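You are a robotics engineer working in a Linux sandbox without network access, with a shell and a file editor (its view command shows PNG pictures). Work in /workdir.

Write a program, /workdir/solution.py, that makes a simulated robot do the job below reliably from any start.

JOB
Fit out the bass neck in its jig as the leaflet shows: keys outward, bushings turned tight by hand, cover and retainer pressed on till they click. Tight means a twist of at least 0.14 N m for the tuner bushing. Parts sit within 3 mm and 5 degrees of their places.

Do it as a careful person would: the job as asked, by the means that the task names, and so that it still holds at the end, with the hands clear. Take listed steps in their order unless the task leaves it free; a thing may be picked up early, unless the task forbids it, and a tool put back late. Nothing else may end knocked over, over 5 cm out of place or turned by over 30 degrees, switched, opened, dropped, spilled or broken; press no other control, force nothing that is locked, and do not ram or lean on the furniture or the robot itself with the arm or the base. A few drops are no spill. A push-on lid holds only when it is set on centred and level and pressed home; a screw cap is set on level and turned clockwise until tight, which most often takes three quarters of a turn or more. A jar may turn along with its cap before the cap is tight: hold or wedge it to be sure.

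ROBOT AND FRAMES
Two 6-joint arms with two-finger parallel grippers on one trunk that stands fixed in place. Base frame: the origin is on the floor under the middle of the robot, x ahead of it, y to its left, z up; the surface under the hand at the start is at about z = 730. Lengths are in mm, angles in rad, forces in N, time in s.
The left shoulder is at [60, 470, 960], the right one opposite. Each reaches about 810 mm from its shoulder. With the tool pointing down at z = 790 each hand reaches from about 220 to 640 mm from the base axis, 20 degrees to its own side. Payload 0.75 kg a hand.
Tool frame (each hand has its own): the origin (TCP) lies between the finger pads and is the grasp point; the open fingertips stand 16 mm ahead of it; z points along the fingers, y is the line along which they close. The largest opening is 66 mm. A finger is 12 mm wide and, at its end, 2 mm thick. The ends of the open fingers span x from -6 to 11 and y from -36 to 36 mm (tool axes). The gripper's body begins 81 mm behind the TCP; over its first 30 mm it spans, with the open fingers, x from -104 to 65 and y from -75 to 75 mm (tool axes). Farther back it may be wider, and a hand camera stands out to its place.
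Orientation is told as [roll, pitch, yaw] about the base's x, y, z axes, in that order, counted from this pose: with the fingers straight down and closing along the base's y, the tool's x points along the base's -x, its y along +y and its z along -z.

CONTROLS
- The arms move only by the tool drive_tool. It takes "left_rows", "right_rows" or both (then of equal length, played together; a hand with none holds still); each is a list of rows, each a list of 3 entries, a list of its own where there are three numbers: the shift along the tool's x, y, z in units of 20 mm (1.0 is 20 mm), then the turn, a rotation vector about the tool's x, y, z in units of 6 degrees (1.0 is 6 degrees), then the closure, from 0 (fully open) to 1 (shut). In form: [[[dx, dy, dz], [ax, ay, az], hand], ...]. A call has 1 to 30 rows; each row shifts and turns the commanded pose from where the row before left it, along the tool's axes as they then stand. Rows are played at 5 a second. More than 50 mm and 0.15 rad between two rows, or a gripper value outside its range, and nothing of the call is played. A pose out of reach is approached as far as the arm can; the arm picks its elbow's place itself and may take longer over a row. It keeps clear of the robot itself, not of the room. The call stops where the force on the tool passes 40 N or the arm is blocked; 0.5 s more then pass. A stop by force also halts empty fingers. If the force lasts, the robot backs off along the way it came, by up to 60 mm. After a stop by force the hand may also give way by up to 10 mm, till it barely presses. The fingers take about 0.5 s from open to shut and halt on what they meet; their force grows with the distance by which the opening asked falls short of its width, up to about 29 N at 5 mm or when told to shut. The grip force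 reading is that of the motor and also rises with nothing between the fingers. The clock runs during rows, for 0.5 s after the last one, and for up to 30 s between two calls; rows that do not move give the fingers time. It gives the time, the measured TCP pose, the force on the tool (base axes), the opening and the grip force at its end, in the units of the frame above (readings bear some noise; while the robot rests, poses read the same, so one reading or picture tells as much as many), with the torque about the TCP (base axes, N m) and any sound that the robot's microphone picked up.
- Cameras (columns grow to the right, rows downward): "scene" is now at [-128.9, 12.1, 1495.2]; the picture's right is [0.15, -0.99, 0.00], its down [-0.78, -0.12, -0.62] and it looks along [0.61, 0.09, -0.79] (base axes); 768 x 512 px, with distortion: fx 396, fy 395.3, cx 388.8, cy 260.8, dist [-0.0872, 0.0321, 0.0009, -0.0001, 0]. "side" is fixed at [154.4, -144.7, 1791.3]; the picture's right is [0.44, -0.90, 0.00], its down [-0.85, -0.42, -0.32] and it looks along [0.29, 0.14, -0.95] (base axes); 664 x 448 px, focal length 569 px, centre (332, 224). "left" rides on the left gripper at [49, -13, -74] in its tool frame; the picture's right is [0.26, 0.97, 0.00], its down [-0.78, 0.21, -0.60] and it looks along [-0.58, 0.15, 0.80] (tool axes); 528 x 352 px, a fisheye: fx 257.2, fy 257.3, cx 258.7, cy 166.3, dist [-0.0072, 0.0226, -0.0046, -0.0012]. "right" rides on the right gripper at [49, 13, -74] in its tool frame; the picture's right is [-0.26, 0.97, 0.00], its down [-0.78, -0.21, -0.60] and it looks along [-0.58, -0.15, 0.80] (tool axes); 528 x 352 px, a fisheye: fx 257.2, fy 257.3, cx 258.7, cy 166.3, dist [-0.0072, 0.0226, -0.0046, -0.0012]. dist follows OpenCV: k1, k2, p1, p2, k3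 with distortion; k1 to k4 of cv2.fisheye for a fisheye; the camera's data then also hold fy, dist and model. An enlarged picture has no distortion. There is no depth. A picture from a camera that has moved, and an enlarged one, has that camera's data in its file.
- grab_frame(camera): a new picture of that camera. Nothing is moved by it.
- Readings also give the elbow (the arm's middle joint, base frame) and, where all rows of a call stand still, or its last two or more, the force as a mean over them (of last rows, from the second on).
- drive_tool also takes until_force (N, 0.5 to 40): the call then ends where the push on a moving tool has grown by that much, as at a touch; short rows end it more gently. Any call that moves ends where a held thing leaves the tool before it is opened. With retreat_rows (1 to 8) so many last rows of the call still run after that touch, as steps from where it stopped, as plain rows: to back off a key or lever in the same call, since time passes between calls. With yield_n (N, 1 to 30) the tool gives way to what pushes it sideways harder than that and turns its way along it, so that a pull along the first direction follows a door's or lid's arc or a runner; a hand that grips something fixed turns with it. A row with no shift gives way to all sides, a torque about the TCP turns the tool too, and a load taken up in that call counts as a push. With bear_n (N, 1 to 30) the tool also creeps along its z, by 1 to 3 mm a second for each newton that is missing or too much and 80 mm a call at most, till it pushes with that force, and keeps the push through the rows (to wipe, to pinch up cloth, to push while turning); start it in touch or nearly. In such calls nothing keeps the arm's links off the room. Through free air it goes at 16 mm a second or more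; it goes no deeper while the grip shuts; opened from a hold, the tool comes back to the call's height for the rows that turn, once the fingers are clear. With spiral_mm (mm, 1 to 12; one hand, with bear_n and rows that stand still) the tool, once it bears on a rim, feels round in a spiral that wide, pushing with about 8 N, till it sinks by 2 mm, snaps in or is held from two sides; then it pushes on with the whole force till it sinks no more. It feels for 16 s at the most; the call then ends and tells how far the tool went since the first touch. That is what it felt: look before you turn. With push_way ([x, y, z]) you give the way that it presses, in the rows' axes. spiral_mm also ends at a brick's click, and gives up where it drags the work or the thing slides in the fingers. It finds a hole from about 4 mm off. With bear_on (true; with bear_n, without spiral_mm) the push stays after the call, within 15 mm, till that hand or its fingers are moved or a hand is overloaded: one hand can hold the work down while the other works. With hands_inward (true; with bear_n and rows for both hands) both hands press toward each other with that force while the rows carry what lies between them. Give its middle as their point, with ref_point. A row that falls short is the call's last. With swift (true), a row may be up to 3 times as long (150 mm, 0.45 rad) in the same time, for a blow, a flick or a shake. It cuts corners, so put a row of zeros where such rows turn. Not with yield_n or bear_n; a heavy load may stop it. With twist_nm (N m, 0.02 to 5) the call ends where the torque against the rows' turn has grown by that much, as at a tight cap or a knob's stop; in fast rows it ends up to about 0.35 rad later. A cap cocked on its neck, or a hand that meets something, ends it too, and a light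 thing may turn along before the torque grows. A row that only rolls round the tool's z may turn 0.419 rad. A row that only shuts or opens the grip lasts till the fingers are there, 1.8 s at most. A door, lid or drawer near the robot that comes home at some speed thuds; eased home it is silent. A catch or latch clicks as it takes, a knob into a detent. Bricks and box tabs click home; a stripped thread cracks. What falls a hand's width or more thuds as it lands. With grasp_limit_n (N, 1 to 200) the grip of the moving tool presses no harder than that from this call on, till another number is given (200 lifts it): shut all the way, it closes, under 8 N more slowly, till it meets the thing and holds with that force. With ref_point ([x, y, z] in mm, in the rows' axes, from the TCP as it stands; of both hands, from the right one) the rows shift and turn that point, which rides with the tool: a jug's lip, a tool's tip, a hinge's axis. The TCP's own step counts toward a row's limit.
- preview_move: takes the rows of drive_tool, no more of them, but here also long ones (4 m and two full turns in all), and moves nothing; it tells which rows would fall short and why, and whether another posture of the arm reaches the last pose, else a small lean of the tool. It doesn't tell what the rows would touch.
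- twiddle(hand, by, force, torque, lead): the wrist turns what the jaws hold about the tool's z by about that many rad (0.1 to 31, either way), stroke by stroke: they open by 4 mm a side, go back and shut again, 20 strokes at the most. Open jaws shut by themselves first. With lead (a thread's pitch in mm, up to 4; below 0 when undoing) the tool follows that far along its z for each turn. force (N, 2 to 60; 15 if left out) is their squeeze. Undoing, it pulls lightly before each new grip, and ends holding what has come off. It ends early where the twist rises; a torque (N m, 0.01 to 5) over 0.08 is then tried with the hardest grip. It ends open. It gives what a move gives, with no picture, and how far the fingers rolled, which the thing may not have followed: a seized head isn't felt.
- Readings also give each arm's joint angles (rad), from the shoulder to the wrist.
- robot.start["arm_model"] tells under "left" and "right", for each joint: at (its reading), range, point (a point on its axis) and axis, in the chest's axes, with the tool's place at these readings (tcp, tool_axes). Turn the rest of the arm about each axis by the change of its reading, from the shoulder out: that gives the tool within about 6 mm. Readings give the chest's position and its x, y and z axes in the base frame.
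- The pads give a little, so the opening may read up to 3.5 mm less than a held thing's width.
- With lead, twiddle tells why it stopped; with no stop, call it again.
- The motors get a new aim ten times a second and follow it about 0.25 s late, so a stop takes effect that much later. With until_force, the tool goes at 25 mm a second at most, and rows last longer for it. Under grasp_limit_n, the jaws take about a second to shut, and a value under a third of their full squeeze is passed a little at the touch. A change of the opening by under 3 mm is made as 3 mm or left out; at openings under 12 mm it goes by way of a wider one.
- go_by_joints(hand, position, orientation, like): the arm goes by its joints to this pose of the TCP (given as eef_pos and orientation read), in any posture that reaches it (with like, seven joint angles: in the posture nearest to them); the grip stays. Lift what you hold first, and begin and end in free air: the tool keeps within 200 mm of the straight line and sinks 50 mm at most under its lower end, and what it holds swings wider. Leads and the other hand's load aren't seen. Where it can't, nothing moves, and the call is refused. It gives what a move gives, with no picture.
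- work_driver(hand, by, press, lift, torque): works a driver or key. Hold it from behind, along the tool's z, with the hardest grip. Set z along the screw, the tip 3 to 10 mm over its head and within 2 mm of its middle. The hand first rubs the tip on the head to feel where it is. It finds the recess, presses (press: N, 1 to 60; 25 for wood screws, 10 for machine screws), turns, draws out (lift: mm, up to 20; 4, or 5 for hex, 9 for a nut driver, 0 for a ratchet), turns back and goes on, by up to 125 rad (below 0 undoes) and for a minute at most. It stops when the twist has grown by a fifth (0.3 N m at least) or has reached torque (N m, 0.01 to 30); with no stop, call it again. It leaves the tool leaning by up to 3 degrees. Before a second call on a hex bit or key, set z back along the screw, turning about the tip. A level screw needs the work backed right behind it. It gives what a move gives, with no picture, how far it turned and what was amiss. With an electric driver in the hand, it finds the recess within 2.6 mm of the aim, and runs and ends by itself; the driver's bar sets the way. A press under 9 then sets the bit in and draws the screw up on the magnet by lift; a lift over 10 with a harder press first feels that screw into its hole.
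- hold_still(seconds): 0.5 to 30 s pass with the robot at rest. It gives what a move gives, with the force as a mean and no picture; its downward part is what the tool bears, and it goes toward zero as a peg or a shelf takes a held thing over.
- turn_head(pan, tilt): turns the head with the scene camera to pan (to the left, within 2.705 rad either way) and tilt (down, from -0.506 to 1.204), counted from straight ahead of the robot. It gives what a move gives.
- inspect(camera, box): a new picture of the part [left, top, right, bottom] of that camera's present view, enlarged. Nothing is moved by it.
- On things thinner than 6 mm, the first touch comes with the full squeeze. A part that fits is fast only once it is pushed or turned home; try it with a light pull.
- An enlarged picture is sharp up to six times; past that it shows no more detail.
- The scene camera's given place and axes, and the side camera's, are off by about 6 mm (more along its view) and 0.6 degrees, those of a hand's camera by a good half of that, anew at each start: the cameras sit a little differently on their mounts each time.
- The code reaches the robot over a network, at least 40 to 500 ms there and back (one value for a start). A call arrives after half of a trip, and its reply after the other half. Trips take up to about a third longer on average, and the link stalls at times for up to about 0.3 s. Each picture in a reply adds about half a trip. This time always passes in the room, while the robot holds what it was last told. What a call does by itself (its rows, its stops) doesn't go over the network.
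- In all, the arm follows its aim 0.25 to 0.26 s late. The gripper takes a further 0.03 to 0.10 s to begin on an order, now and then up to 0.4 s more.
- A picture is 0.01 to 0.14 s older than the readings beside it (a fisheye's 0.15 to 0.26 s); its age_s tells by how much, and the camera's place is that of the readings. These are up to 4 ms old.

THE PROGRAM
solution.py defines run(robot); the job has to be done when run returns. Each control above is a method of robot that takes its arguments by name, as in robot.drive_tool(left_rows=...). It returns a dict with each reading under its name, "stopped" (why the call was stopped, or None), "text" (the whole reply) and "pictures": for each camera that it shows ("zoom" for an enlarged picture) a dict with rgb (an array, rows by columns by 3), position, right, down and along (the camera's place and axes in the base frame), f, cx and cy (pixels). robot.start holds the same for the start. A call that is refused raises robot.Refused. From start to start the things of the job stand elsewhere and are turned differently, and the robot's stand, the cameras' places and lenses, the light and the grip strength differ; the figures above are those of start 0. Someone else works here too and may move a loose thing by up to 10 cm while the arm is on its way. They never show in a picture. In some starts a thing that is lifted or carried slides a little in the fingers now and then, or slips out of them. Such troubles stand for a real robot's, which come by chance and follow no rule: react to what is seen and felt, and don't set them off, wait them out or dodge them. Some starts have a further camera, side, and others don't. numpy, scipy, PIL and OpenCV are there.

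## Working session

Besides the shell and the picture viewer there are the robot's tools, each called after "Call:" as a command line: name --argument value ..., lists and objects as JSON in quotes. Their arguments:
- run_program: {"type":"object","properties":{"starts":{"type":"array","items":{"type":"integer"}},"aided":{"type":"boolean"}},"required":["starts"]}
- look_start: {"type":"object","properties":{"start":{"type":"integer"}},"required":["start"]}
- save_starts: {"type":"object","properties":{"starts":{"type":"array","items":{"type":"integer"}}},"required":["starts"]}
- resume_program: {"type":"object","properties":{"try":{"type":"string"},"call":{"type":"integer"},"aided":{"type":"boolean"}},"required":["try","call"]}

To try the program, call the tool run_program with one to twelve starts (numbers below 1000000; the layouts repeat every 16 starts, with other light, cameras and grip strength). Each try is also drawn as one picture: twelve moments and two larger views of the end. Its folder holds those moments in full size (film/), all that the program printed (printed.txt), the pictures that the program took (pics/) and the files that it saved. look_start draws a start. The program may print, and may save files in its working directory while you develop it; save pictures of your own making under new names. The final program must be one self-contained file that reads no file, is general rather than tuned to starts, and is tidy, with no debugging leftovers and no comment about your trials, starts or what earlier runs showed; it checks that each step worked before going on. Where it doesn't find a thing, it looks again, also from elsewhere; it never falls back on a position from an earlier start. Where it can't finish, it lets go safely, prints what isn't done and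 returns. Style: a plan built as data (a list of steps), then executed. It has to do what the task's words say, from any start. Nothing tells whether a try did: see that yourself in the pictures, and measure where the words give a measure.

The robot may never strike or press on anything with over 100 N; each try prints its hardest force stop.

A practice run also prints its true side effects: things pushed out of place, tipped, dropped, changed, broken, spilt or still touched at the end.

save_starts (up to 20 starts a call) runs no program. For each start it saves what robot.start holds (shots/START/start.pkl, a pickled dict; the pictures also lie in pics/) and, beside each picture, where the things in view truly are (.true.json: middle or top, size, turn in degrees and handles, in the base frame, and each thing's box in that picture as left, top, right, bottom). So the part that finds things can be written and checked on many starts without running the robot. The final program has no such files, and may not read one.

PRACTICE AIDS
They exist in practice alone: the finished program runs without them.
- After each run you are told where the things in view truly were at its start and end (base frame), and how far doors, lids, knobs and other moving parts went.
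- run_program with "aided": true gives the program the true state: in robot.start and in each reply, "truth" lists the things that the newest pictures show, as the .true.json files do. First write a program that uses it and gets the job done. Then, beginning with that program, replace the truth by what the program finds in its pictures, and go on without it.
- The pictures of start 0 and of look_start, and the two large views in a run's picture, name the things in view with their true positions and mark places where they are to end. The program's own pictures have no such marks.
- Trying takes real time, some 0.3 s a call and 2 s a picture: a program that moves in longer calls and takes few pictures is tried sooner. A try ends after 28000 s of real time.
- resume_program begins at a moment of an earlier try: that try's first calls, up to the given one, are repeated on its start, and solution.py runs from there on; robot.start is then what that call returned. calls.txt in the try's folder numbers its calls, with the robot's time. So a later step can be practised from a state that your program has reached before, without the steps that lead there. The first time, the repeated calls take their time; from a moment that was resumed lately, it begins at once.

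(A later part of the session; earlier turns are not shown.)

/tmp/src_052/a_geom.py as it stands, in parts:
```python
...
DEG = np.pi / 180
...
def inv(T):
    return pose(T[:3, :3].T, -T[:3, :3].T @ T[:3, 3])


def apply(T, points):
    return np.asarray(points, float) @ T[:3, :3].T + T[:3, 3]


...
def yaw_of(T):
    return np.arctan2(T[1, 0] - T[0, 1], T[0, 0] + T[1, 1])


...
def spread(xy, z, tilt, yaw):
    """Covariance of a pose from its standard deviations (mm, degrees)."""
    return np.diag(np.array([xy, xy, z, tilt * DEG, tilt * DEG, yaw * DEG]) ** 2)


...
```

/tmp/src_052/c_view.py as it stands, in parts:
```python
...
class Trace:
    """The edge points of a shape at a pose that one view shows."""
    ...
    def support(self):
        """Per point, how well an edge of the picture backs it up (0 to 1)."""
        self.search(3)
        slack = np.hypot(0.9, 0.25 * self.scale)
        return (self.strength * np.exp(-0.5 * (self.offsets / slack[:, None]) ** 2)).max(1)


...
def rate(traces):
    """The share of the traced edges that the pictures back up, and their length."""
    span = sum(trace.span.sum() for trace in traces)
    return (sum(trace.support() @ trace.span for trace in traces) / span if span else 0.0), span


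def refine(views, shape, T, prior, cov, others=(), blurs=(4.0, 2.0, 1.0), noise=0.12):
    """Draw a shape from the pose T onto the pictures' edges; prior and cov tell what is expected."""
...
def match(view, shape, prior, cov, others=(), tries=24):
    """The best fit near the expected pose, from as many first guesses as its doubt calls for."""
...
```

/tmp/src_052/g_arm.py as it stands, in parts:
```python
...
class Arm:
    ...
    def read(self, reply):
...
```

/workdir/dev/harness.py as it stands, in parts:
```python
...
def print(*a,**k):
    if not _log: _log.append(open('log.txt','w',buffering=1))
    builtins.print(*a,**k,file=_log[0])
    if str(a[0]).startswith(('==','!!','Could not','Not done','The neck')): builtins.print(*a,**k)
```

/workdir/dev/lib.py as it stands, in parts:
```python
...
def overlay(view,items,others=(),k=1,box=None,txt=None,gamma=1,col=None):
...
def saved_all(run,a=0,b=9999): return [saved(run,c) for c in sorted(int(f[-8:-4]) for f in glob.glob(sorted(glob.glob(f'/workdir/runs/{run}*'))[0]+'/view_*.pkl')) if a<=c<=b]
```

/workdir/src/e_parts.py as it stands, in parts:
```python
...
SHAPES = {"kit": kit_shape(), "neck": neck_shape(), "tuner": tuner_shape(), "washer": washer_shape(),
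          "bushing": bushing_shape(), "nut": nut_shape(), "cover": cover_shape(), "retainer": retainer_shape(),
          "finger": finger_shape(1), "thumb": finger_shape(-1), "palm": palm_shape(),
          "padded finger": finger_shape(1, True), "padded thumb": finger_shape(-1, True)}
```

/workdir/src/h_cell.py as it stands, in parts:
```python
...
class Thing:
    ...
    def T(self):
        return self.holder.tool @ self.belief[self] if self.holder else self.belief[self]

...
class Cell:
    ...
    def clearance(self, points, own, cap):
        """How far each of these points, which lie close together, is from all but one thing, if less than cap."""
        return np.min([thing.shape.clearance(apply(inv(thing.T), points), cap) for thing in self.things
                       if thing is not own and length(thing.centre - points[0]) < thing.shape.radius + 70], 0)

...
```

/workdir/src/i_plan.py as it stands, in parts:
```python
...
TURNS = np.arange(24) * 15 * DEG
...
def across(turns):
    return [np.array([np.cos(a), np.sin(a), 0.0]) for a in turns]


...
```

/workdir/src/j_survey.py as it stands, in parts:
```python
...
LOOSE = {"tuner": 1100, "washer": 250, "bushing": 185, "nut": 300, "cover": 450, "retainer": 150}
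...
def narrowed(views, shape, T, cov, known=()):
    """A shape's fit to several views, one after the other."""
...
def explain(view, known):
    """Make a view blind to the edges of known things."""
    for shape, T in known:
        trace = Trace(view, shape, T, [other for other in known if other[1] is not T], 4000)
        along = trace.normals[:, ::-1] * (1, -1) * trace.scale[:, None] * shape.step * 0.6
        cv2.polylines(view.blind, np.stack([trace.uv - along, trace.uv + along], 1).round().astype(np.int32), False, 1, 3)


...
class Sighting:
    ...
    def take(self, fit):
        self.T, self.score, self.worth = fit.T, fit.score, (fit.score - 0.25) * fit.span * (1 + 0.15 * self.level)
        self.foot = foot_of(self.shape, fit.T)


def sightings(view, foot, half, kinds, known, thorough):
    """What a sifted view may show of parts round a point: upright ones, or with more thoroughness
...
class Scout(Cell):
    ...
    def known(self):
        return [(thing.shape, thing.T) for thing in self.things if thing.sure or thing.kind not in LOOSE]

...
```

```bash
cd /workdir; cat src/j_survey.py
```

```text
# ------------------------------------------------------------- finding things

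# The kinds of loose parts, with about the area in square millimetres that each shows.
LOOSE = {"tuner": 1100, "washer": 250, "bushing": 185, "nut": 300, "cover": 450, "retainer": 150}
LEANS = [rz(2 * np.pi * k / n) @ ry(tilt * DEG) @ Z for tilt, n in ((18, 6), (36, 10)) for k in range(n)]
TILES = [np.array([x, y, 0.0]) for x in (-35, 115, 265, 415) for y in range(-540, 461, 200)]
TILE_HALF, TILE_PIXELS, MAT_HEIGHT = (80, 105), np.array([64, 43]), 740.0


class Chart:
    """The edges of a view by their direction, laid out on a level grid a little above a point."""

    def __init__(self, view, foot, half, pixel, margin):
        self.view, self.centre, self.pixel = view, foot + 8 * Z, pixel
        self.half, self.margin = (np.array(half) / pixel).astype(int), int(margin / pixel)
        dx, dy = (cv2.Sobel(view.image, -1, *order) / 8 for order in ((1, 0), (0, 1)))
        xx, yy, xy = (dx * dx).sum(2), (dy * dy).sum(2), (dx * dy).sum(2)
        contrast = ((xx + yy) / 2 + np.hypot((xx - yy) / 2, xy)) / (2.5 + 0.05 * view.image.mean(2)) ** 2
        strength, angle = view.gate * contrast / (1 + contrast), np.arctan2(2 * xy, xx - yy)
        xs, ys = (np.arange(-n, n + 1) * pixel for n in self.half + self.margin)
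        uv = view.project(self.centre + np.stack(np.meshgrid(xs, ys, 0.0, indexing="ij"), -1)[:, :, 0])
        slack = np.ones((1 + 2 * int(0.6 * pixel * view.f[0] / length(view.eye - self.centre) + 0.5),) * 2)
        maps = np.array([view.sample(uv, cv2.dilate(strength * np.maximum(np.cos(angle - k * np.pi / 4), 0) ** 2, slack))
                         for k in range(8)])
        self.maps = (maps - 0.6 * maps.mean(0)) * view.within(uv)

    def scores(self, shape, T):
        """How well the edges fit a shape at T, for each shift on the grid; both main directions have to fit."""
        trace, eye = Trace(self.view, shape, T, most=90), self.view.eye
        rays = apply(T, trace.points) - eye
        cells = (eye + rays * (self.centre[2] - eye[2]) / rays[:, 2:] - self.centre)[:, :2] / self.pixel
        cells = np.clip(cells.round().astype(int) + self.margin, 0, 2 * self.margin)
        doubled = (trace.normals @ (1, 1j)) ** 2
        turns = (np.angle(doubled) * 4 / np.pi).round().astype(int) % 8
        crosswise = ((doubled * np.conj(doubled @ trace.span)).real < 0).astype(int)
        totals, (rows, columns) = np.zeros((2, *(2 * self.half + 1)), np.float32), 2 * self.half + 1
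        for (i, j), k, half, span in zip(cells, turns, crosswise, trace.span):
            cv2.scaleAdd(self.maps[k, i:i + rows, j:j + columns], span, totals[half], totals[half])
        means = totals / (np.bincount(crosswise, trace.span, 2)[:, None, None] + 1e-6).astype(np.float32)
        return 0.7 * means.min(0) + 0.3 * means.max(0)

    def best(self, shape, poses, count, least):
        """The best places for a shape in one of these poses, each with its score."""
        scores = np.array([self.scores(shape, T) for T in poses])
        top = scores.max(0)
        peaks = np.argwhere((top >= cv2.dilate(top, np.ones((13, 13)))) & (top > least))
        return [(top[i, j], shifted(poses[scores[:, i, j].argmax()], np.r_[((i, j) - self.half) * self.pixel, 0]))
                for i, j in sorted(peaks, key=lambda peak: -top[tuple(peak)])[:count]]


def outlines(view, shape, foot, half):
    """The best places for a large shape that lies flat near a point."""
    middle = shape.rows[:, :3].mean(0) * (1, 1, 0)
    poses = [at(*foot, turn) @ at(*-middle) for turn in np.arange(0, 360, 1.5) * DEG]
    return [T for _, T in Chart(view, foot, half, 4.0, 600).best(shape, poses, 3, 0.0)]


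def narrowed(views, shape, T, cov, known=()):
    """A shape's fit to several views, one after the other."""
    backed = span = 0.0
    for view in views:
        fit = match(view, shape, T, cov + spread(0.2, 0.2, 0.02, 0.02), known)
        if fit.score > 0.4 and fit.span > 150:
            drive = (fit.information + np.linalg.inv(3 * cov)) @ gap(T, fit.T)
            cov = np.linalg.inv(np.linalg.inv(cov) + fit.information)
            T = nudged(T, cov @ drive)
        backed, span = backed + fit.score * fit.span, span + fit.span
    return Fit(T, np.linalg.inv(cov), backed / (span + 1e-9), span)


def turnings(kind, up, foot):
    """Poses of a shape that rests at a point, turned all round in steps that suit its size."""
    shape = SHAPES[kind]
    period = 2 * np.pi / (KINDS[kind].folds if abs(up[2]) == 1 else 1)
    count = int(np.ceil(period / np.clip(4 / shape.radius, 3 * DEG, 20 * DEG)))
    return [at(*foot, period * k / count) @ resting(shape, up) for k in range(count)]


def square(size):
    return np.ones((2 * int(size / 2) + 1,) * 2, np.uint8)


def shades(view):
    """How grey and how black each pixel is, as the parts look from afar."""
    logs = np.log(view.image + 14)
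    tint = logs - logs.mean(2, keepdims=True)
    return (1 / (1 + ((tint * tint).sum(2) / 0.15 ** 2) ** 3),
            (tint[..., 0] > tint[..., 1]) / (1 + (view.image.max(2) / 55) ** 8))


def sift(view, foot):
    """Keep only the edges beside grey or black."""
    scale = view.f[0] / length(view.eye - foot)
    odd = cv2.erode(np.maximum(*shades(view)).astype(np.float32), np.ones((int(0.5 * scale + 1),) * 2))
    view.gate = cv2.dilate(odd, np.ones((2 * int(1.2 * scale + 0.5) + 1,) * 2))


def explain(view, known):
    """Make a view blind to the edges of known things."""
    for shape, T in known:
        trace = Trace(view, shape, T, [other for other in known if other[1] is not T], 4000)
        along = trace.normals[:, ::-1] * (1, -1) * trace.scale[:, None] * shape.step * 0.6
        cv2.polylines(view.blind, np.stack([trace.uv - along, trace.uv + along], 1).round().astype(np.int32), False, 1, 3)


def foot_of(shape, T):
    """The point under a shape's middle at the height of its lowest corner."""
    return np.r_[apply(T, shape.middle)[:2], apply(T, shape.corners)[:, 2].min()]


def grounded(kind, T, eye, known):
    """A part seen at T, moved along the line of sight on to what bears it; and whether that is level there."""
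    shape = SHAPES[kind]
    middle, foot = apply(T, shape.middle), foot_of(shape, T)[2]
    levels = [place[2, 3] + top for other, place in known if other is SHAPES["neck"] for top in (BOARD_Z, HEAD_Z)]
    for level in sorted(levels + [PLATE_Z, POCKET_Z, 0.0, TABLE_Z] + [PEG_Z] * (kind == "washer"), reverse=True):
        shift = (eye - middle) * (level - foot) / (eye - middle)[2]
        under = np.r_[(middle + shift)[:2], level - 0.5]
        if any(other.inside(apply(inv(place), [under]))[0] for other, place in known):
            break
    return shifted(T, shift), np.abs(under[[0, 0, 1, 1]] - MAT).min() > 0.7 * shape.radius


class Sighting:
    """A part that a picture may show; worth is the length of its edges that is found beyond chance."""

    def __init__(self, kind, view, fit, cov, level):
        self.kind, self.shape, self.view, self.cov, self.level = kind, SHAPES[kind], view, cov, level
        self.thing = None
        self.take(fit)

    def take(self, fit):
        self.T, self.score, self.worth = fit.T, fit.score, (fit.score - 0.25) * fit.span * (1 + 0.15 * self.level)
        self.foot = foot_of(self.shape, fit.T)


def sightings(view, foot, half, kinds, known, thorough):
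    """What a sifted view may show of parts round a point: upright ones, or with more thoroughness
    also lying and then leaning ones."""
    chart = Chart(view, foot, half, 1.0, 70)
    if (chart.maps.max(0)[55:-55, 55:-55] > 0.4).sum() < 60:
        return []
    found = []
    for kind in kinds:
        shape, lies = SHAPES[kind], KINDS[kind].lies[:None if thorough else 1]
        leans = LEANS[:0 if thorough < 2 else None]
        guesses = [(*guess, k < len(lies)) for k, up in enumerate(lies + leans)
                   for guess in chart.best(shape, turnings(kind, up, foot), 6, 0.22)]
        for _, T, rests in sorted(guesses, key=lambda guess: -guess[0] - 0.03 * guess[2])[:12 + 6 * thorough]:
            T, level = grounded(kind, T, view.eye, known)
            middle, level = apply(T, shape.middle), level and rests
            cov = about(middle, T, (1.5, 1.5, 0.2, 0.4, 0.4, 6) if level else (2, 2, 4, 6, 6, 6))
            if middle[0] > TABLE_X:
                fit = refine([view], shape, T, T, 3 * cov, known, (3.0, 2.0, 1.0))
                found.append(Sighting(kind, view, fit, cov, level))
    return found


def patches(view, foot, half, known, wanted):
    """Grey or black patches that nothing known accounts for, each taken for the likeliest kind of part."""
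    scale, odd = view.f[0] / length(view.eye - foot), np.maximum(*shades(view)) > 0.5
    for shape, T in known:
        for _, _, corners in shape.solids[3 * (shape is SHAPES["kit"]):]:
            view.blank(apply(T, corners))
    odd = (odd & (cv2.dilate(view.blind, square(3 * scale)) == 0)).astype(np.uint8)
    odd = cv2.morphologyEx(cv2.morphologyEx(odd, cv2.MORPH_CLOSE, square(scale)), cv2.MORPH_OPEN, square(2.5 * scale))
    count, labels = cv2.connectedComponents(cv2.dilate(odd, square(8 * scale)))
    found = []
    for rows, columns in (np.nonzero((labels == k) & (odd > 0)) for k in range(1, count)):
        area, black = len(rows) / scale ** 2, np.median(view.image[rows, columns].max(1)) < 60
        kind = min(LOOSE, key=lambda kind: abs(np.log(area / LOOSE[kind])) - 0.5 * (black and kind == "cover") - (kind in wanted))
        shape, ray = SHAPES[kind], view.T[:3, :3] @ np.r_[((columns.mean(), rows.mean()) - view.c) / view.f, 1]
        middle = view.eye + ray * (0.5 * shape.middle[2] - view.eye[2]) / ray[2]
        if area > 60 and (np.abs(middle - foot)[:2] < half).all() and middle[0] > MAT[0]:
            fit = Fit(at(*(middle - shape.middle)[:2], 0), None, 0.5, min(1.3 * area, 200))
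            found.append(Sighting(kind, view, fit, spread(5, 5, 5, 5), False))
    return found


def distinct(seen, least):
    """The best of these sightings, each with edges of its own."""
    kept = []
    for one in sorted(seen, key=lambda one: -one.worth):
        if one.worth > least:
            eye = one.view.eye
            points = apply(one.T, one.shape.showing(apply(inv(one.T), eye))[::3, :3])
            taken = [other.shape.hides(apply(inv(other.T), points + (points - eye) * 0.2), apply(inv(other.T), eye), 1.5)
                     for other in kept]
            if np.sum(taken, 0).astype(bool).mean() < 0.3:
                kept.append(one)
    return kept


def credible(one, views, known, least):
    """Whether a sighting lies where a part can lie, and edges of all directions back it up in views
    whose cameras may each be a little off."""
    corners = apply(one.T, one.shape.corners)
    sunk = one.T[2, 2] < 0.97 and min(shape.clearance(apply(inv(T), corners), 1.0).min() for shape, T in known) < -2.5
    if sunk or one.worth < 60 or one.score < least - 0.12 or one.foot[0] < TABLE_X:
        return False
    slack = spread(1.5, 1.5, 0.3, 0.3) * (one.shape.radius / 35) ** 2
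    traces = [Trace(view, one.shape, match(view, one.shape, one.T, slack, known).T, known) for view in views]
    traces, weakest = [trace for trace in traces if len(trace.uv)], []
    for trace in traces:
        facing = (trace.normals @ np.array(across(TURNS[:12]))[:, :2].T) ** 2 * trace.span[:, None]
        weakest.append((trace.support() @ facing / (facing.sum(0) + 1e-9)).min())
    score = rate(traces)[0]
    return score > least and np.mean(weakest) > 0.6 * score


def identified(views, foot, expected, others, known):
    """The part that several views show best round a point, be it of the expected kind or of another."""
    seen = []
    for kinds in ([expected], others):
        guesses = [one for view in views for one in sightings(view, foot, (25, 25), kinds, known, 2)]
        for one in sorted(guesses, key=lambda one: -one.worth)[:14]:
            fits = [refine(views, one.shape, one.T, one.T, 6 * one.cov, known, (12.0, 8.0, 5.0, 3.0, 1.5)[k:]) for k in (0, 3)]
            one.take(max((narrowed(views, one.shape, fit.T, 0.1 * one.cov, known) for fit in fits), key=lambda fit: fit.score))
            if credible(one, views, known, FAINTEST[one.kind] + 0.08 if one.kind == expected else 0.53):
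                seen.append(one)
        seen.sort(key=lambda one: -one.worth * (1.5 if one.kind == expected else 1))
        if seen and (seen[0].score > 0.55 or seen[0].worth > 200):
            break
    return seen


class Scout(Cell):
    """Finding the kit and its parts. Leads are sightings that no hand's camera has confirmed yet."""

    def __init__(self, robot):
        super().__init__(robot)
        self.leads, self.neck, self.white = [], None, None

    def known(self):
        return [(thing.shape, thing.T) for thing in self.things if thing.sure or thing.kind not in LOOSE]

    def forget(self, things):
        for thing in things:
            self.things.remove(thing)
            self.belief.forget(thing)

    def kit_fit(self, views, T, cov):
        return narrowed(views, self.kit.shape, T, cov, [(shape, T @ place) for shape, place in self.known()[1:]])

    def overview(self):
        """Find the kit with the head's camera; gives the whole picture and its enlarged tiles in the kit's frame,
        with their colours set so that the jig's plate is a light grey."""
        before = [] if self.kit_place is None else [self.kit_place]
        for pan, tilt in ((0.0, 0.95), (0.3, 0.85), (-0.3, 0.85)):
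            self.robot.turn_head(pan=pan, tilt=tilt)
            whole = View(self.robot.grab_frame(camera="scene")["pictures"]["scene"])
            places = before + outlines(whole, self.kit.shape, np.array([500, 0, MAT_HEIGHT]), (350, 450))
            fit = max((self.kit_fit([whole], T, spread(8, 8, 0.8, 1.5)) for T in places), key=lambda fit: fit.score)
            if fit.score > (0.3 if before else 0.45):
                break
        else:
            raise Trouble("the jig is not seen")
        views = [whole]
        for foot in TILES:
            middle = np.clip(whole.project(apply(fit.T, foot + 8 * Z)), TILE_PIXELS, whole.size - TILE_PIXELS)
            box = np.r_[middle - TILE_PIXELS, middle + TILE_PIXELS].round().astype(int)
            views.append(View(self.robot.inspect(camera="scene", box=box.tolist())["pictures"]["zoom"]))
        T = self.kit_fit(views + views, fit.T, spread(4, 6, 0.6, 0.6)).T
        upright = rot(np.cross(T[:3, 2], Z))
        self.place_kit(pose(upright @ T[:3, :3], whole.eye + upright @ (T[:3, 3] - whole.eye)))
        for view in views:
            view.T = inv(T) @ view.T
        if self.white is None:
            self.white = np.median(whole.sample(whole.project([(JIG_X, y, PLATE_Z) for y in range(-320, -190, 5)])), 0)
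        for view in views:
            view.image *= 205 / self.white
        return views

    def place_kit(self, T):
        """Tell the arms where the kit stands, unless they know that already."""
        if self.kit_place is None or length(gap(self.kit_place, T) * (1, 1, 0, 0, 0, 400)) > 4:
            self.kit_place = T
            for arm in self.arms.values():
                arm.start_over(inv(T))

    def place_neck(self, views):
        """Find the neck: flat on the mat, or else on whatever it has come to rest on."""
        shape, fits = SHAPES["neck"], []
        for height, doubts in ((0, (4, 4, 0.02, 0.003, 0.01, 1)), *((height, (5, 5, 8, 2, 8, 1)) for height in (20, 0, 40, 60))):
            fits += [narrowed(views, shape, T, about(apply(T, shape.middle), T, doubts), self.known()[:1])
                     for T in outlines(views[0], shape, np.array([60, 0, height]), (220, 160))]
            fit = max(fits, key=lambda fit: fit.score)
            if fit.score > 0.7:
                break
        if fit.score < 0.45:
            raise Trouble("the neck is not seen")
        flat = abs(fit.T[2, 3]) < 1 and fit.T[2, 2] > np.cos(DEG)
        cov = spread(0.5, 0.1, 0.02, 0.1) if flat else spread(1, 1, 0.3, 0.15)
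        if self.neck is None:
            self.neck = Thing("neck", self.belief, fit.T, cov)
            self.things.append(self.neck)
        self.neck.put(at(*fit.T[:2, 3], 0, yaw_of(fit.T)) if flat else fit.T, cov)
        self.neck.sure = True

    def survey(self):
        """Park the arms and find anew where the loose parts lie."""
        self.park_both()
        views = self.overview()
        self.forget([thing for thing in self.things if thing.kind in LOOSE and not thing.fitted])
        if self.neck is None or not self.neck.fitted:
            self.place_neck(views)
        known, seen = self.known(), []
        for view, foot in zip(views[1:], TILES):
            for corners in [LEAFLET] + [apply(self.neck.T, solid[2]) for solid in self.neck.shape.solids]:
                view.blank(corners)
            sift(view, foot)
            explain(view, known)
            seen += sightings(view, foot, TILE_HALF, list(filter(self.missing, LOOSE)), known, 0)
        seen = distinct(seen, 12)
        known += [(one.shape, one.T) for one in seen if one.worth > 45]
        wanted = [kind for kind in LOOSE if sum(one.kind == kind and one.worth > 45 for one in seen) < self.missing(kind)]
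        for view, foot in zip(views[1:], TILES):
            seen += patches(view, foot, TILE_HALF, known, wanted)
        seen = distinct(seen, 12)
        self.leads = seen
        for kind in LOOSE:
            for one in [one for one in seen if one.kind == kind and one.worth > 35][:self.missing(kind)]:
                one.thing = Thing(kind, self.belief, one.T, one.cov)
                self.things.append(one.thing)
        for arm in self.arms.values():
            if not arm.oriented:
                self.orient(arm)

    def missing(self, kind):
        return KINDS[kind].count - len(self.parts(kind, True))

    def unconfirmed(self):
        return [kind for kind in LOOSE if sum(part.sure for part in self.parts(kind)) < self.missing(kind)]

    def examine(self, kind, foot):
        """Look closely at a place, and put what is seen there in place of what was supposed."""
        known, views = self.known(), []
        for swing, tilt in ((0, -10), (75, 15)):
            views.append(self.visit(foot + 10 * Z, 60 + 0.6 * SHAPES[kind].radius, swing, tilt))
            explain(views[-1], known)
            if len(views) == 1:
                seen = sorted(sightings(views[0], foot, (15, 15), [kind], known, 1), key=lambda one: -one.worth)
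                if seen and seen[0].level and seen[0].score > 0.55 and seen[0].worth > 80 and not any(
                        one.worth > 0.75 * seen[0].worth and abs(one.T[2, 2] - seen[0].T[2, 2]) > 0.1 for one in seen):
                    break
        else:
            seen = identified(views, foot, kind, [other for other in self.unconfirmed() if other != kind], known)
        spots = [foot] + [one.foot for one in seen[:1]]
        spent = [lead for lead in self.leads if min(length((lead.foot - spot)[:2]) for spot in spots) < 12]
        self.leads = [lead for lead in self.leads if lead not in spent]
        self.forget([lead.thing for lead in spent if lead.thing])
        for one in seen[:1]:
            part = Thing(one.kind, self.belief, one.T, one.cov * (1.0 if one.level else 0.1))
            self.things.append(part)
            self.aim_view(views[-1])
            part.sure = self.measure(views[-1], part, FAINTEST[part.kind]).found
            if part.sure:
                return part
            self.forget([part])

    def refind(self, part):
        """Look anew where a part was last; if it is gone from there, no loose part is trusted any more."""
        part.sure = False
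        T = grounded(part.kind, part.T, part.centre + 1000 * Z, self.known())[0]
        try:
            found = part is not self.neck and self.examine(part.kind, foot_of(part.shape, T))
        finally:
            self.forget([part] * (part in self.things and part is not self.neck))
        if not found or found.kind != part.kind:
            self.leads = []
            for thing in self.things:
                thing.sure = thing.fitted

    def sweep(self):
        """Search the table with the hands' cameras."""
        known, seen = self.known(), []
        kinds = [kind for kind in LOOSE if len(self.parts(kind)) < self.missing(kind)]
        for foot in TILES[:18]:
            with contextlib.suppress(Trouble):
                view = self.visit(foot, 130, 0, -20, size=None)
                view.blank(LEAFLET)
                explain(view, known)
                seen += sightings(view, foot, TILE_HALF, kinds, known, 1)
        self.leads += distinct(seen, 12)

    def find(self, kind):
        """A loose part of this kind that a hand's camera has confirmed. Of clear leads, that nearest the head comes first."""
        def promise(lead):
            return min(lead.worth, 80) * (5 if lead.kind == kind else 0.1 if lead.thing else 1) - 0.01 * abs(lead.foot[1] + 250)

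        for search, tries in ((None, 1), (self.survey, 6), (self.sweep, 10)):
            if search:
                search()
            for k in range(tries + 1):
                for part in reversed(self.parts(kind)):
                    if part.sure:
                        return part
                if self.leads and k < tries:
                    lead = max(self.leads, key=promise)
                    self.examine(lead.kind, lead.foot)
        raise Trouble(f"no {kind} is found")
```

```bash
cd /workdir; cat > /tmp/w7.py <<'EOF'
exec(open('/workdir/dev/lib.py').read())
run='052_start216'; vs=saved_all(run,200,204)[-2:]; known=[(SHAPES[k],T) for k,T,sure,f in vs[0].things if sure or k not in LOOSE]
for v in vs: explain(v,known)
foot=np.array([279,360,0.])
g=sorted([o for v in vs for o in sightings(v,foot,(25,25),['tuner'],known,2)],key=lambda o:-o.worth)[:14]; res=[]
for one in g:
    fits = [refine(vs, one.shape, one.T, one.T, 6 * one.cov, known, (12.0, 8.0, 5.0, 3.0, 1.5)[k:]) for k in (0, 3)]
    one.take(max((narrowed(vs, one.shape, fit.T, 0.1 * one.cov, known) for fit in fits), key=lambda fit: fit.score)); res.append(one)
for one in sorted(res,key=lambda o:-o.worth)[:5]:
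    corners = apply(one.T, one.shape.corners)
    sunk=min(shape.clearance(apply(inv(T), corners), 1.0).min() for shape, T in known)
    print(one.T[:3,3].round(1),one.T[2,:3].round(2),round(yaw_of(one.T)/DEG),f'{one.score:.2f} w{one.worth:.0f} sunk {sunk:.1f}')
    for sl in (1.5,3):
        slack = spread(sl, sl, 0.3, 0.3) * (one.shape.radius / 35) ** 2
        traces = [Trace(view, one.shape, match(view, one.shape, one.T, slack, known).T, known) for view in vs]
        w=[]
        for trace in traces:
            facing = (trace.normals @ np.array(across(TURNS[:12]))[:, :2].T) ** 2 * trace.span[:, None]
            w.append((trace.support() @ facing / (facing.sum(0) + 1e-9)).min())
        print('   ',sl,rate(traces)[0],[round(rate([t])[0],2) for t in traces],np.round(w,2))
b=max(res,key=lambda o:o.worth)
cv2.imwrite('/tmp/a.png',np.hstack([cv2.resize(overlay(v,[(b.shape,b.T)]+known[:1],gamma=.7),(640,640)) for v in vs]))
EOF
python3 /tmp/w7.py; cat src/c_view.py | sed -n 60,175p
```

```text
[280.2 358.7  -5.1] [ 0.13 -0.51  0.85] -31 0.45 w269 sunk -2.0
    1.5 0.4614055514758966 [np.float64(0.53), np.float64(0.38)] [0.51 0.29]
    3 0.4655225295698805 [np.float64(0.54), np.float64(0.38)] [0.51 0.29]
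[280.2 358.7  -5.1] [ 0.13 -0.51  0.85] -31 0.45 w267 sunk -2.0
    1.5 0.46266817242185737 [np.float64(0.53), np.float64(0.38)] [0.51 0.27]
    3 0.46565274460551503 [np.float64(0.54), np.float64(0.38)] [0.51 0.29]
[280.2 358.7  -5.2] [ 0.13 -0.51  0.85] -31 0.45 w267 sunk -2.0
    1.5 0.4616710024043089 [np.float64(0.53), np.float64(0.38)] [0.51 0.29]
    3 0.4664855095255895 [np.float64(0.54), np.float64(0.39)] [0.51 0.29]
[273.6 352.6  -1.8] [ 0.36 -0.61  0.71] -57 0.27 w27 sunk -1.4
    1.5 0.2567981889313825 [np.float64(0.2), np.float64(0.33)] [0.13 0.17]
    3 0.27788478864900606 [np.float64(0.22), np.float64(0.35)] [0.16 0.19]
[270.9 355.1   1.6] [-0.31 -0.85  0.43] -21 0.26 w6 sunk -4.9
    1.5 0.25149433546998373 [np.float64(0.3), np.float64(0.2)] [0.25 0.14]
    3 0.245190156179428 [np.float64(0.3), np.float64(0.19)] [0.25 0.11]
        local = apply(inv(self.T), corners)
        local[:, 2] = np.maximum(local[:, 2], 5)
        outline = cv2.convexHull(np.clip(self.pixels(local), -3000, 3000).astype(np.int32))
        cv2.fillConvexPoly(self.blind, outline, 1)
        cv2.polylines(self.blind, [outline], True, 1, 6)

    def edges(self, uv, normals, bright, reach, keep=4):
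        """Offsets and strengths (0 to 1) of the best edges that cross each search line."""
        steps = np.arange(-reach - 2, reach + 3.0)
        line = uv[:, None] + steps[:, None] * normals[:, None]
        aside = 1.2 * normals[:, None, ::-1] * (1, -1)
        one, two = self.sample(line + aside), self.sample(line - aside)
        colour = (one + two + self.sample(line)) / 3
        across = np.linalg.norm(colour[:, 2:] - colour[:, :-2], axis=2) / 2
        along = np.linalg.norm(one - two, axis=2)[:, 1:-1] / 2.4
        a, b, c = across[:, :-2], across[:, 1:-1], across[:, 2:]
        contrast = b / (2.0 + 0.04 * colour[:, 2:-2].mean(2))
        strength = contrast ** 2 / (1 + contrast ** 2) / (1 + (along[:, 1:-1] / (0.4 * b + 0.3)) ** 4)
        strength *= ((b >= a) & (b > c) & self.within(line[:, 2:-2], 1)) * self.sample(line[:, 2:-2], self.gate)
        strength *= (colour[:, 3:-1] - colour[:, 1:-3]).sum(2) * bright[:, None] >= 0
        offsets = steps[2:-2] + 0.5 * (a - c) / np.minimum(a - 2 * b + c, -1e-6)
        best = np.argsort(-strength, 1)[:, :keep]
        strength = np.take_along_axis(strength, best, 1)
        return np.where(strength > 0, np.take_along_axis(offsets, best, 1), 0), strength


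class Trace:
    """The edge points of a shape at a pose that one view shows."""

    def __init__(self, view, shape, T, others=(), most=500):
        rows = shape.showing(apply(inv(T), view.eye))
        rows = rows[view.within(view.project(apply(T, rows[:, :3])))]
        for other, place in others:
            back = inv(place)
            rows = rows[~other.hides(apply(back @ T, rows[:, :3]), apply(back, view.eye))]
        stride = len(rows) // most + 1
        rows = rows[::stride]
        self.view, self.points, self.bright = view, rows[:, :3], rows[:, 14]
        world = apply(T, self.points)
        self.uv = view.project(world)
        tangents = view.project(world + rows[:, 3:6] @ T[:3, :3].T * 0.1) - self.uv
        self.normals = unit(tangents)[:, ::-1] * (1, -1)
        self.span = np.linalg.norm(tangents, axis=1) * 10 * rows[:, 13] * stride
        slopes = np.stack([((view.project(world + 0.1 * e) - self.uv) * self.normals).sum(1) * 10
                           for e in np.eye(3)], 1)
        self.scale = np.linalg.norm(slopes, axis=1)
        self.jacobian = np.c_[slopes, np.cross(world - T[:3, 3], slopes)]
        self.offsets = self.strength = np.zeros((0, 1))

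    def search(self, reach):
        if len(self.uv):
            self.offsets, self.strength = self.view.edges(self.uv, self.normals, self.bright, int(reach))
        return self

    def moved(self, T):
        return ((self.view.project(apply(T, self.points)) - self.uv) * self.normals).sum(1)

    def pull(self, moved, blur):
        """For each point: how far its edge lies, and how sure that match is."""
        misses = self.offsets - moved[:, None]
        weights = self.strength * np.exp(-0.5 * (misses / blur[:, None]) ** 2)
        total = weights.sum(1)
        return (weights * misses).sum(1) / (total + 1e-9), total / (total + 0.15)

    def support(self):
        """Per point, how well an edge of the picture backs it up (0 to 1)."""
        self.search(3)
        slack = np.hypot(0.9, 0.25 * self.scale)
        return (self.strength * np.exp(-0.5 * (self.offsets / slack[:, None]) ** 2)).max(1)


class Fit:
    """A pose, what the edges alone tell about it, the share of them found and their length."""

    def __init__(self, T, information, score, span):
        self.T, self.information, self.score, self.span = T, information, score, span


def rate(traces):
    """The share of the traced edges that the pictures back up, and their length."""
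    span = sum(trace.span.sum() for trace in traces)
    return (sum(trace.support() @ trace.span for trace in traces) / span if span else 0.0), span


def refine(views, shape, T, prior, cov, others=(), blurs=(4.0, 2.0, 1.0), noise=0.12):
    """Draw a shape from the pose T onto the pictures' edges; prior and cov tell what is expected."""
    def traces():
        return [trace for trace in (Trace(view, shape, T, others) for view in views) if len(trace.uv)]

    firmness = np.linalg.inv(cov)
    for blur in blurs:
        searched = [trace.search(2.5 * blur + 2) for trace in traces()]
        for _ in range(4):
            information, drive = np.zeros((6, 6)), firmness @ gap(T, prior)
            for trace in searched:
                miss, sure = trace.pull(trace.moved(T), np.hypot(blur, 0.2 * trace.scale))
                weight = sure * trace.span / 12 / (0.15 * blur ** 2 + (noise * trace.scale) ** 2)
                information += trace.jacobian.T @ (trace.jacobian * weight[:, None])
                drive += trace.jacobian.T @ (weight * miss)
            T = nudged(T, 1.3 * np.linalg.solve(firmness + information, drive))
    return Fit(T, information, *rate(traces()))


def match(view, shape, prior, cov, others=(), tries=24):
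    """The best fit near the expected pose, from as many first guesses as its doubt calls for."""
    trace = Trace(view, shape, prior, others)
    if trace.span.sum() < 30:
        return Fit(prior, np.zeros((6, 6)), 0.0, 0.0)
    doubt = np.sqrt(np.average(((trace.jacobian @ cov) * trace.jacobian).sum(1), weights=trace.span))
    blurs = [b for b in (12.0, 8.0, 5.0, 3.0) if b < 1.5 * doubt][-4:] + [2.0, 1.0]
    guesses = np.random.default_rng(0).multivariate_normal(np.zeros(6), cov, int(np.clip(doubt - 2, 0, tries)))
    fits = [refine([view], shape, nudged(prior, guess), prior, 3 * cov, others, blurs)
            for guess in [np.zeros(6), *guesses]]
    firmness = np.linalg.inv(cov)
    return max(fits, key=lambda fit: fit.score * min(1.0, 1.3 * fit.span / trace.span.sum())
               - 0.002 * gap(prior, fit.T) @ firmness @ gap(prior, fit.T))
```

```bash
cd /workdir; cat src/h_cell.py
```

```text
# ------------------------------------------------------------ the workplace

PARKING = {"left": tool_at((300, 600, 950), 0.3), "right": tool_at((300, -640, 950), -0.3)}
LANDMARKS = {"left": np.array([JIG_X - 60, 270, 20]), "right": np.array([JIG_X, -270, 16])}
# Ways to cross the table: at least so high, and drawn in so far toward the shoulder.
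DETOURS = ((-50, 0), (70, 0), (100, 0), (100, 70), (140, 0), (140, 70), (140, 140), (200, 0), (200, 70), (200, 140), (280, 0), (280, 100))
# The least share of its edges by which a thing is recognised.
FAINTEST = {"neck": 0.55, "tuner": 0.4, "washer": 0.4, "bushing": 0.4, "nut": 0.4, "cover": 0.4, "retainer": 0.3}
LEEWAY = 3.5
ASTRAY = spread(2.2, 1.5, 0.2, 0.4)
STANCES = ((130, 0, 0), (100, 30, 10), (80, -60, 0), (70, -30, 40), (70, 60, 35), (70, 90, -10), (80, -90, 20))


def fingers_at(width, sort=""):
    """Each finger's shape with its pose in the tool's frame."""
    return [(SHAPES[sort + "finger"], at(0, width / 2, 0)), (SHAPES[sort + "thumb"], at(0, -width / 2, 0))]


def hand_at(width):
    return fingers_at(width, "padded ") + [(SHAPES["palm"], np.eye(4))]


def backed(tool, height):
    """A tool's pose raised in the way that keeps a part midway between its fingers."""
    return shifted(tool, height * unit(Z - tool[:3, 1] * tool[2, 1]))


def room_between(one, T, two, U, cap):
    """About how far apart two shapes are at these poses, if less than cap."""
    if length(apply(T, one.middle) - apply(U, two.middle)) > one.radius + two.radius + cap:
        return cap
    relative = inv(U) @ T
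    cap = two.clearance(apply(relative, one.corners), cap).min()
    return one.clearance(apply(inv(relative), two.corners), cap).min()


class Thing:
    """Something whose pose the belief holds: in the kit's frame, or in that of the hand that has it."""

    def __init__(self, kind, belief, T, cov):
        self.kind, self.shape, self.belief = kind, SHAPES[kind], belief
        self.fitted = self.sure = False
        self.put(T, cov)

    def put(self, T, cov, holder=None):
        self.holder = holder
        self.belief.set(self, T, cov)

    @property
    def T(self):
        return self.holder.tool @ self.belief[self] if self.holder else self.belief[self]

    @property
    def centre(self):
        return apply(self.T, self.shape.middle)


class Cell:
    """The robot with what it knows of the kit."""

    def __init__(self, robot):
        self.robot, self.belief = robot, Belief()
        self.arms = {hand: Arm(robot, hand, self.belief) for hand in SIDE}
        self.kit = Thing("kit", self.belief, np.eye(4), spread(0.03, 0.03, 0.01, 0.01))
        self.things, self.kit_place, self.grips_tried = [self.kit], None, []

    @property
    def clicks(self):
        """How many parts have been heard to click in, and not to pop out again."""
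        return sum(arm.clicks for arm in self.arms.values())

    def parts(self, kind, fitted=False):
        return [thing for thing in self.things if thing.kind == kind and thing.fitted == fitted]

    def room(self, tool, width, own=None, carried=False, cap=25.0):
        """How near a hand comes to anything but its own part, which it may be carrying."""
        movers = hand_at(width) + ([(own.shape, self.belief[own])] if carried else [])
        for thing in self.things:
            if thing is not own:
                T = thing.T
                for shape, place in movers:
                    cap = room_between(shape, tool @ place, thing.shape, T, cap)
        return cap

    def leeway(self, tool, width, part):
        """The most room that the fingers can have on their way round a part, with the opening and the shift for it."""
        best, sideways = (-np.inf,), unit(np.cross(tool[:3, 1], Z))
        for aside, more in itertools.product((0, 1.5, -1.5), (20, 15, 10, 7)):
            opening = min(OPENING, width + more)
            room = self.room(shifted(backed(tool, 4), aside * sideways), opening, part, cap=LEEWAY) - 0.4 * abs(aside)
            best = max(best, (room, opening, aside * sideways), key=lambda option: option[0])
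            if room >= LEEWAY:
                break
        return best

    def clearance(self, points, own, cap):
        """How far each of these points, which lie close together, is from all but one thing, if less than cap."""
        return np.min([thing.shape.clearance(apply(inv(thing.T), points), cap) for thing in self.things
                       if thing is not own and length(thing.centre - points[0]) < thing.shape.radius + 70], 0)

    def roomy(self, places, part):
        """The poses of those level places that have room for a part."""
        probes = np.vstack([ring(circle(r, n=16), h) for r in (1.0, 12.0, 24.0) for h in (8.0, 25.0)])
        return [at(*place) for place in places if self.clearance(probes + place, part, 8.0).min() > 6]

    def travel(self, arm, T, step=45.0):
        """Take a hand to T by the lowest way that is clear, after the other has made room."""
        for other in self.arms.values():
            if other is not arm and not other.parked:
                self.park(other)
        self.cross(arm, T, step)
        arm.parked = False

    def park(self, arm):
        if self.kit_place is not None:
            self.cross(arm, arm.base @ PARKING[arm.hand])
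        arm.jump(arm.base @ PARKING[arm.hand])
        arm.parked = True

    def park_both(self):
        for arm in self.arms.values():
            if not arm.parked:
                self.park(arm)

    def allow_drift(self, size):
        """The mat and what is fitted may have crept by about so many millimetres."""
        for arm in self.arms.values():
            self.belief.fade((arm.hand, "base"), 1.0, about(np.zeros(3), arm.base, np.array([1, 1, 0.1, 0, 0, 0.1]) * size))
        for thing in self.things:
            if thing.fitted:
                self.belief.fade(thing, 1.0, spread(0.15, 0.1, 0.02, 0.03))

    def cross(self, arm, T, step=45.0):
        def room(tool):
            return self.room(tool, arm.width, arm.held, bool(arm.held))

        ends = [arm.tool, T]
        least = [room(end) - 1.0 for end in ends]
        rises = [next((h for h in range(0, 60, 8) if room(shifted(end, h * Z)) > 14), 60) for end in ends]
        near = length(gap(*ends) * (1, 1, 0, 100, 100, 100)) < 8
        best = (-np.inf, None)
        for level, pull in DETOURS:
            first, last = [arm.raised(end, max(rise * (not near), level - end[2, 3])) for end, rise in zip(ends, rises)]
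            inner = [arm.raised(arm.place_of(first + share * (last - first)), 0.0, pull) for share in (0.25, 0.75) if pull]
            corners, spare = [arm.q, first, *inner, last, arm.joints(T)], np.inf
            for tool in map(arm.place_of, arm.paced(corners, 20.0)):
                need = min([20.0] + [start + 0.15 * length(tool[:3, 3] - end[:3, 3]) for start, end in zip(least, ends)])
                spare = min(spare, room(tool) - need, elbow_room(arm.hand, inv(arm.base) @ tool) - 12)
                if spare < best[0] + 0.5:
                    break
            else:
                best = (spare, corners)
            if spare >= 0:
                break
        arm.follow(arm.paced(best[1], step))
        if not arm.synced:
            arm.jump(T)

    def easiest(self, arms, poses_for, fits):
        """The arm and pose that cost least, of those that pass a test; poses_for gives an arm's poses and costs."""
        options = []
        for arm in arms:
            poses, costs = poses_for(arm)
            options += [(cost, arm, T) for T, cost in zip(poses, costs + arm.strain(poses) + arm.parked) if cost < np.inf]
        for _, arm, T in sorted(options, key=lambda option: option[0]):
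            if fits(T):
                return arm, T
        raise Trouble("a place is out of reach")

    def vantage(self, target, distance=60.0, swing=0.0, tilt=-10.0, arms=None, lowest=0.0):
        """An arm and a clear pose from which its camera looks at a point, if possible swung and tilted so."""
        def poses_for(arm):
            grid = np.array(list(itertools.product(range(-90, 91, 15), range(-30, 56, 5), (0, 30, 70))))
            poses = [tool_at(target, arm.heading(target) + a * DEG, b * DEG) @ at(20 + 0.4 * (distance + c), 0, -distance - c)
                     for a, b, c in grid]
            return np.array(poses), (((grid - (swing, tilt, 0)) / (30, 15, 25)) ** 2).sum(1)

        return self.easiest(arms or self.arms.values(), poses_for,
                            lambda T: self.room(shifted(T, -lowest * Z), OPENING) > 18)

    def hand_view(self, arm, target, size):
        """A picture from a hand's camera: so many pixels round a target, enlarged, or with no size, all."""
        if size is None:
            reply = self.robot.grab_frame(camera=arm.hand)
        else:
            whole = View(self.robot.start["pictures"][arm.hand])
            whole.T = arm.tool @ self.belief[arm.hand, "mount"]
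            middle = np.clip(whole.project(target), size / 2, whole.size - size / 2)
            box = np.r_[middle - size / 2, middle + size / 2].round().astype(int)
            reply = self.robot.inspect(camera=arm.hand, box=box.tolist())
        return self.placed(View(next(iter(reply["pictures"].values()))), arm)

    def placed(self, view, arm):
        nominal = chain(arm.hand, arm.q)[0] @ mount(arm.hand)
        view.arm, view.turn = arm, pose(nominal[:3, :3].T @ view.T[:3, :3])
        self.aim_view(view)
        return view

    def aim_view(self, view):
        """Give a hand's picture its best known pose and blank out the fingers."""
        arm = view.arm
        view.T = arm.tool @ self.belief[arm.hand, "mount"] @ view.turn
        view.blind[:] = 0
        for shape, place in fingers_at(arm.width):
            for _, _, corners in shape.solids:
                view.blank(apply(arm.tool @ place, corners))

    def seen_slopes(self, view, thing):
        """How the place at which a view shows a thing depends on the entries of the belief."""
        arm, point = view.arm, thing.T[:3, 3]
        slopes = {thing: both(thing.holder.tool[:3, :3]) if thing.holder else np.eye(6),
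                  (arm.hand, "mount"): -carry(view.eye, point) @ both(arm.tool[:3, :3])}
        for mover, sign in ((arm, -1), (thing.holder, 1)):
            for key, slope in (mover.slopes(point) if mover else {}).items():
                slopes[key] = slopes.get(key, 0) + sign * slope
        return slopes

    def measure(self, view, thing, least, slide=None, shape=None, slider=None):
        """Look for a thing where it is expected, and learn from it. If it fits badly there, look as far off
        as it, or another entry of the belief, may have slid."""
        slopes, prior, slider = self.seen_slopes(view, thing), thing.T, slider or thing
        cov = self.belief.doubt(slopes) + spread(0.03, 0.03, 0.01, 0.01)
        others = [(other.shape, other.T) for other in self.things if other is not thing]
        fit = match(view, shape or thing.shape, prior, cov, others)
        if slide is not None and fit.score < 0.85 and (slider is thing or fit.span > 350):
            wider = cov + slopes[slider] @ slide @ slopes[slider].T
            other = match(view, thing.shape, prior, wider, others)
            if other.score > (max(least, fit.score + 0.07) if slider is thing else max(0.72, fit.score + 0.12)):
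                fit, cov = other, wider
                self.belief.fade(slider, 1.0, slide)
        fit.found = fit.score > least and fit.span > 120
        if fit.found:
            ray, error = np.r_[fit.T[:3, 3] - view.eye, 0, 0, 0], 0.15 / thing.shape.radius
            trust = np.linalg.inv(np.eye(6) + fit.information @ (np.outer(ray, ray) + np.diag([0, 0, 0, 9, 9, 1])) * error ** 2)
            drive = (fit.information + np.linalg.inv(3 * cov)) @ gap(prior, fit.T)
            self.belief.learn(slopes, trust @ fit.information, trust @ drive)
            self.aim_view(view)
        return fit

    def bearings(self, arm, target, size=220, but=None):
        """Take a picture toward a point and learn from the fixed things in it where the hand is."""
        view = self.hand_view(arm, target, size)
        doubt = ASTRAY
        for thing in self.things:
            near = thing.kind == "tuner" and thing.fitted and length((thing.T[:3, 3] - target)[:2]) < 20
            if (near or thing.kind in ("kit", "neck")) and thing is not but:
                fit = self.measure(view, thing, 0.55, None if near else doubt, slider=(arm.hand, "local"))
                doubt = None if fit.score > 0.75 and fit.span > 350 else doubt
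        return view

    def look(self, arm, target, part, slide=None, size=220):
        """Whether a picture toward a point shows the part."""
        view = self.bearings(arm, target, size, part)
        return self.measure(view, part, FAINTEST[part.kind], slide).found

    def face(self, target, *stance, arms=None):
        """Take a hand to a vantage on a point."""
        arm, T = self.vantage(target, *stance, arms=arms)
        arm.closure = 0.0
        self.travel(arm, T)
        return arm

    def visit(self, target, *stance, arms=None, size=220):
        return self.bearings(self.face(target, *stance, arms=arms), target, size)

    def measure_fingers(self, arm):
        """Learn from the open fingers how the camera sits on the hand."""
        shape = joined(fingers_at(arm.width))
        view = self.hand_view(arm, apply(arm.tool, (2, 0, 0)), 264)
        view.T, view.blind[:] = self.belief[arm.hand, "mount"] @ view.turn, 0
        slopes = {(arm.hand, "mount"): -carry(view.eye, np.zeros(3))}
        cov = self.belief.doubt(slopes)
        fit = max((refine([view], shape, at(*shift), np.eye(4), cov, blurs=(8.0, 4.0, 2.0, 1.0))
                   for shift in itertools.product((-3.5, 0, 3.5), repeat=3)), key=lambda fit: fit.score)
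        self.belief.learn(slopes, fit.information, (fit.information + np.linalg.inv(cov)) @ gap(np.eye(4), fit.T))

    def orient(self, arm):
        """Learn an arm's errors by looking at the jig and the neck from many sides."""
        scene = joined([(thing.shape, thing.T) for thing in self.things if thing.kind in ("kit", "neck")])
        target, found = LANDMARKS[arm.hand], []
        arm.start_over(inv(self.kit_place))
        arm.grip(OPENING)
        self.measure_fingers(arm)
        for stance in STANCES:
            self.face(target, *stance, arms=[arm])
            view = self.hand_view(arm, target, None if sum(found) < 2 else 340)
            found.append(self.measure(view, self.kit, 0.55, shape=scene).found)
            if found.count(False) > 2:
                raise Trouble(f"the {arm.hand} hand's camera does not make out the jig")
        arm.oriented = True
```

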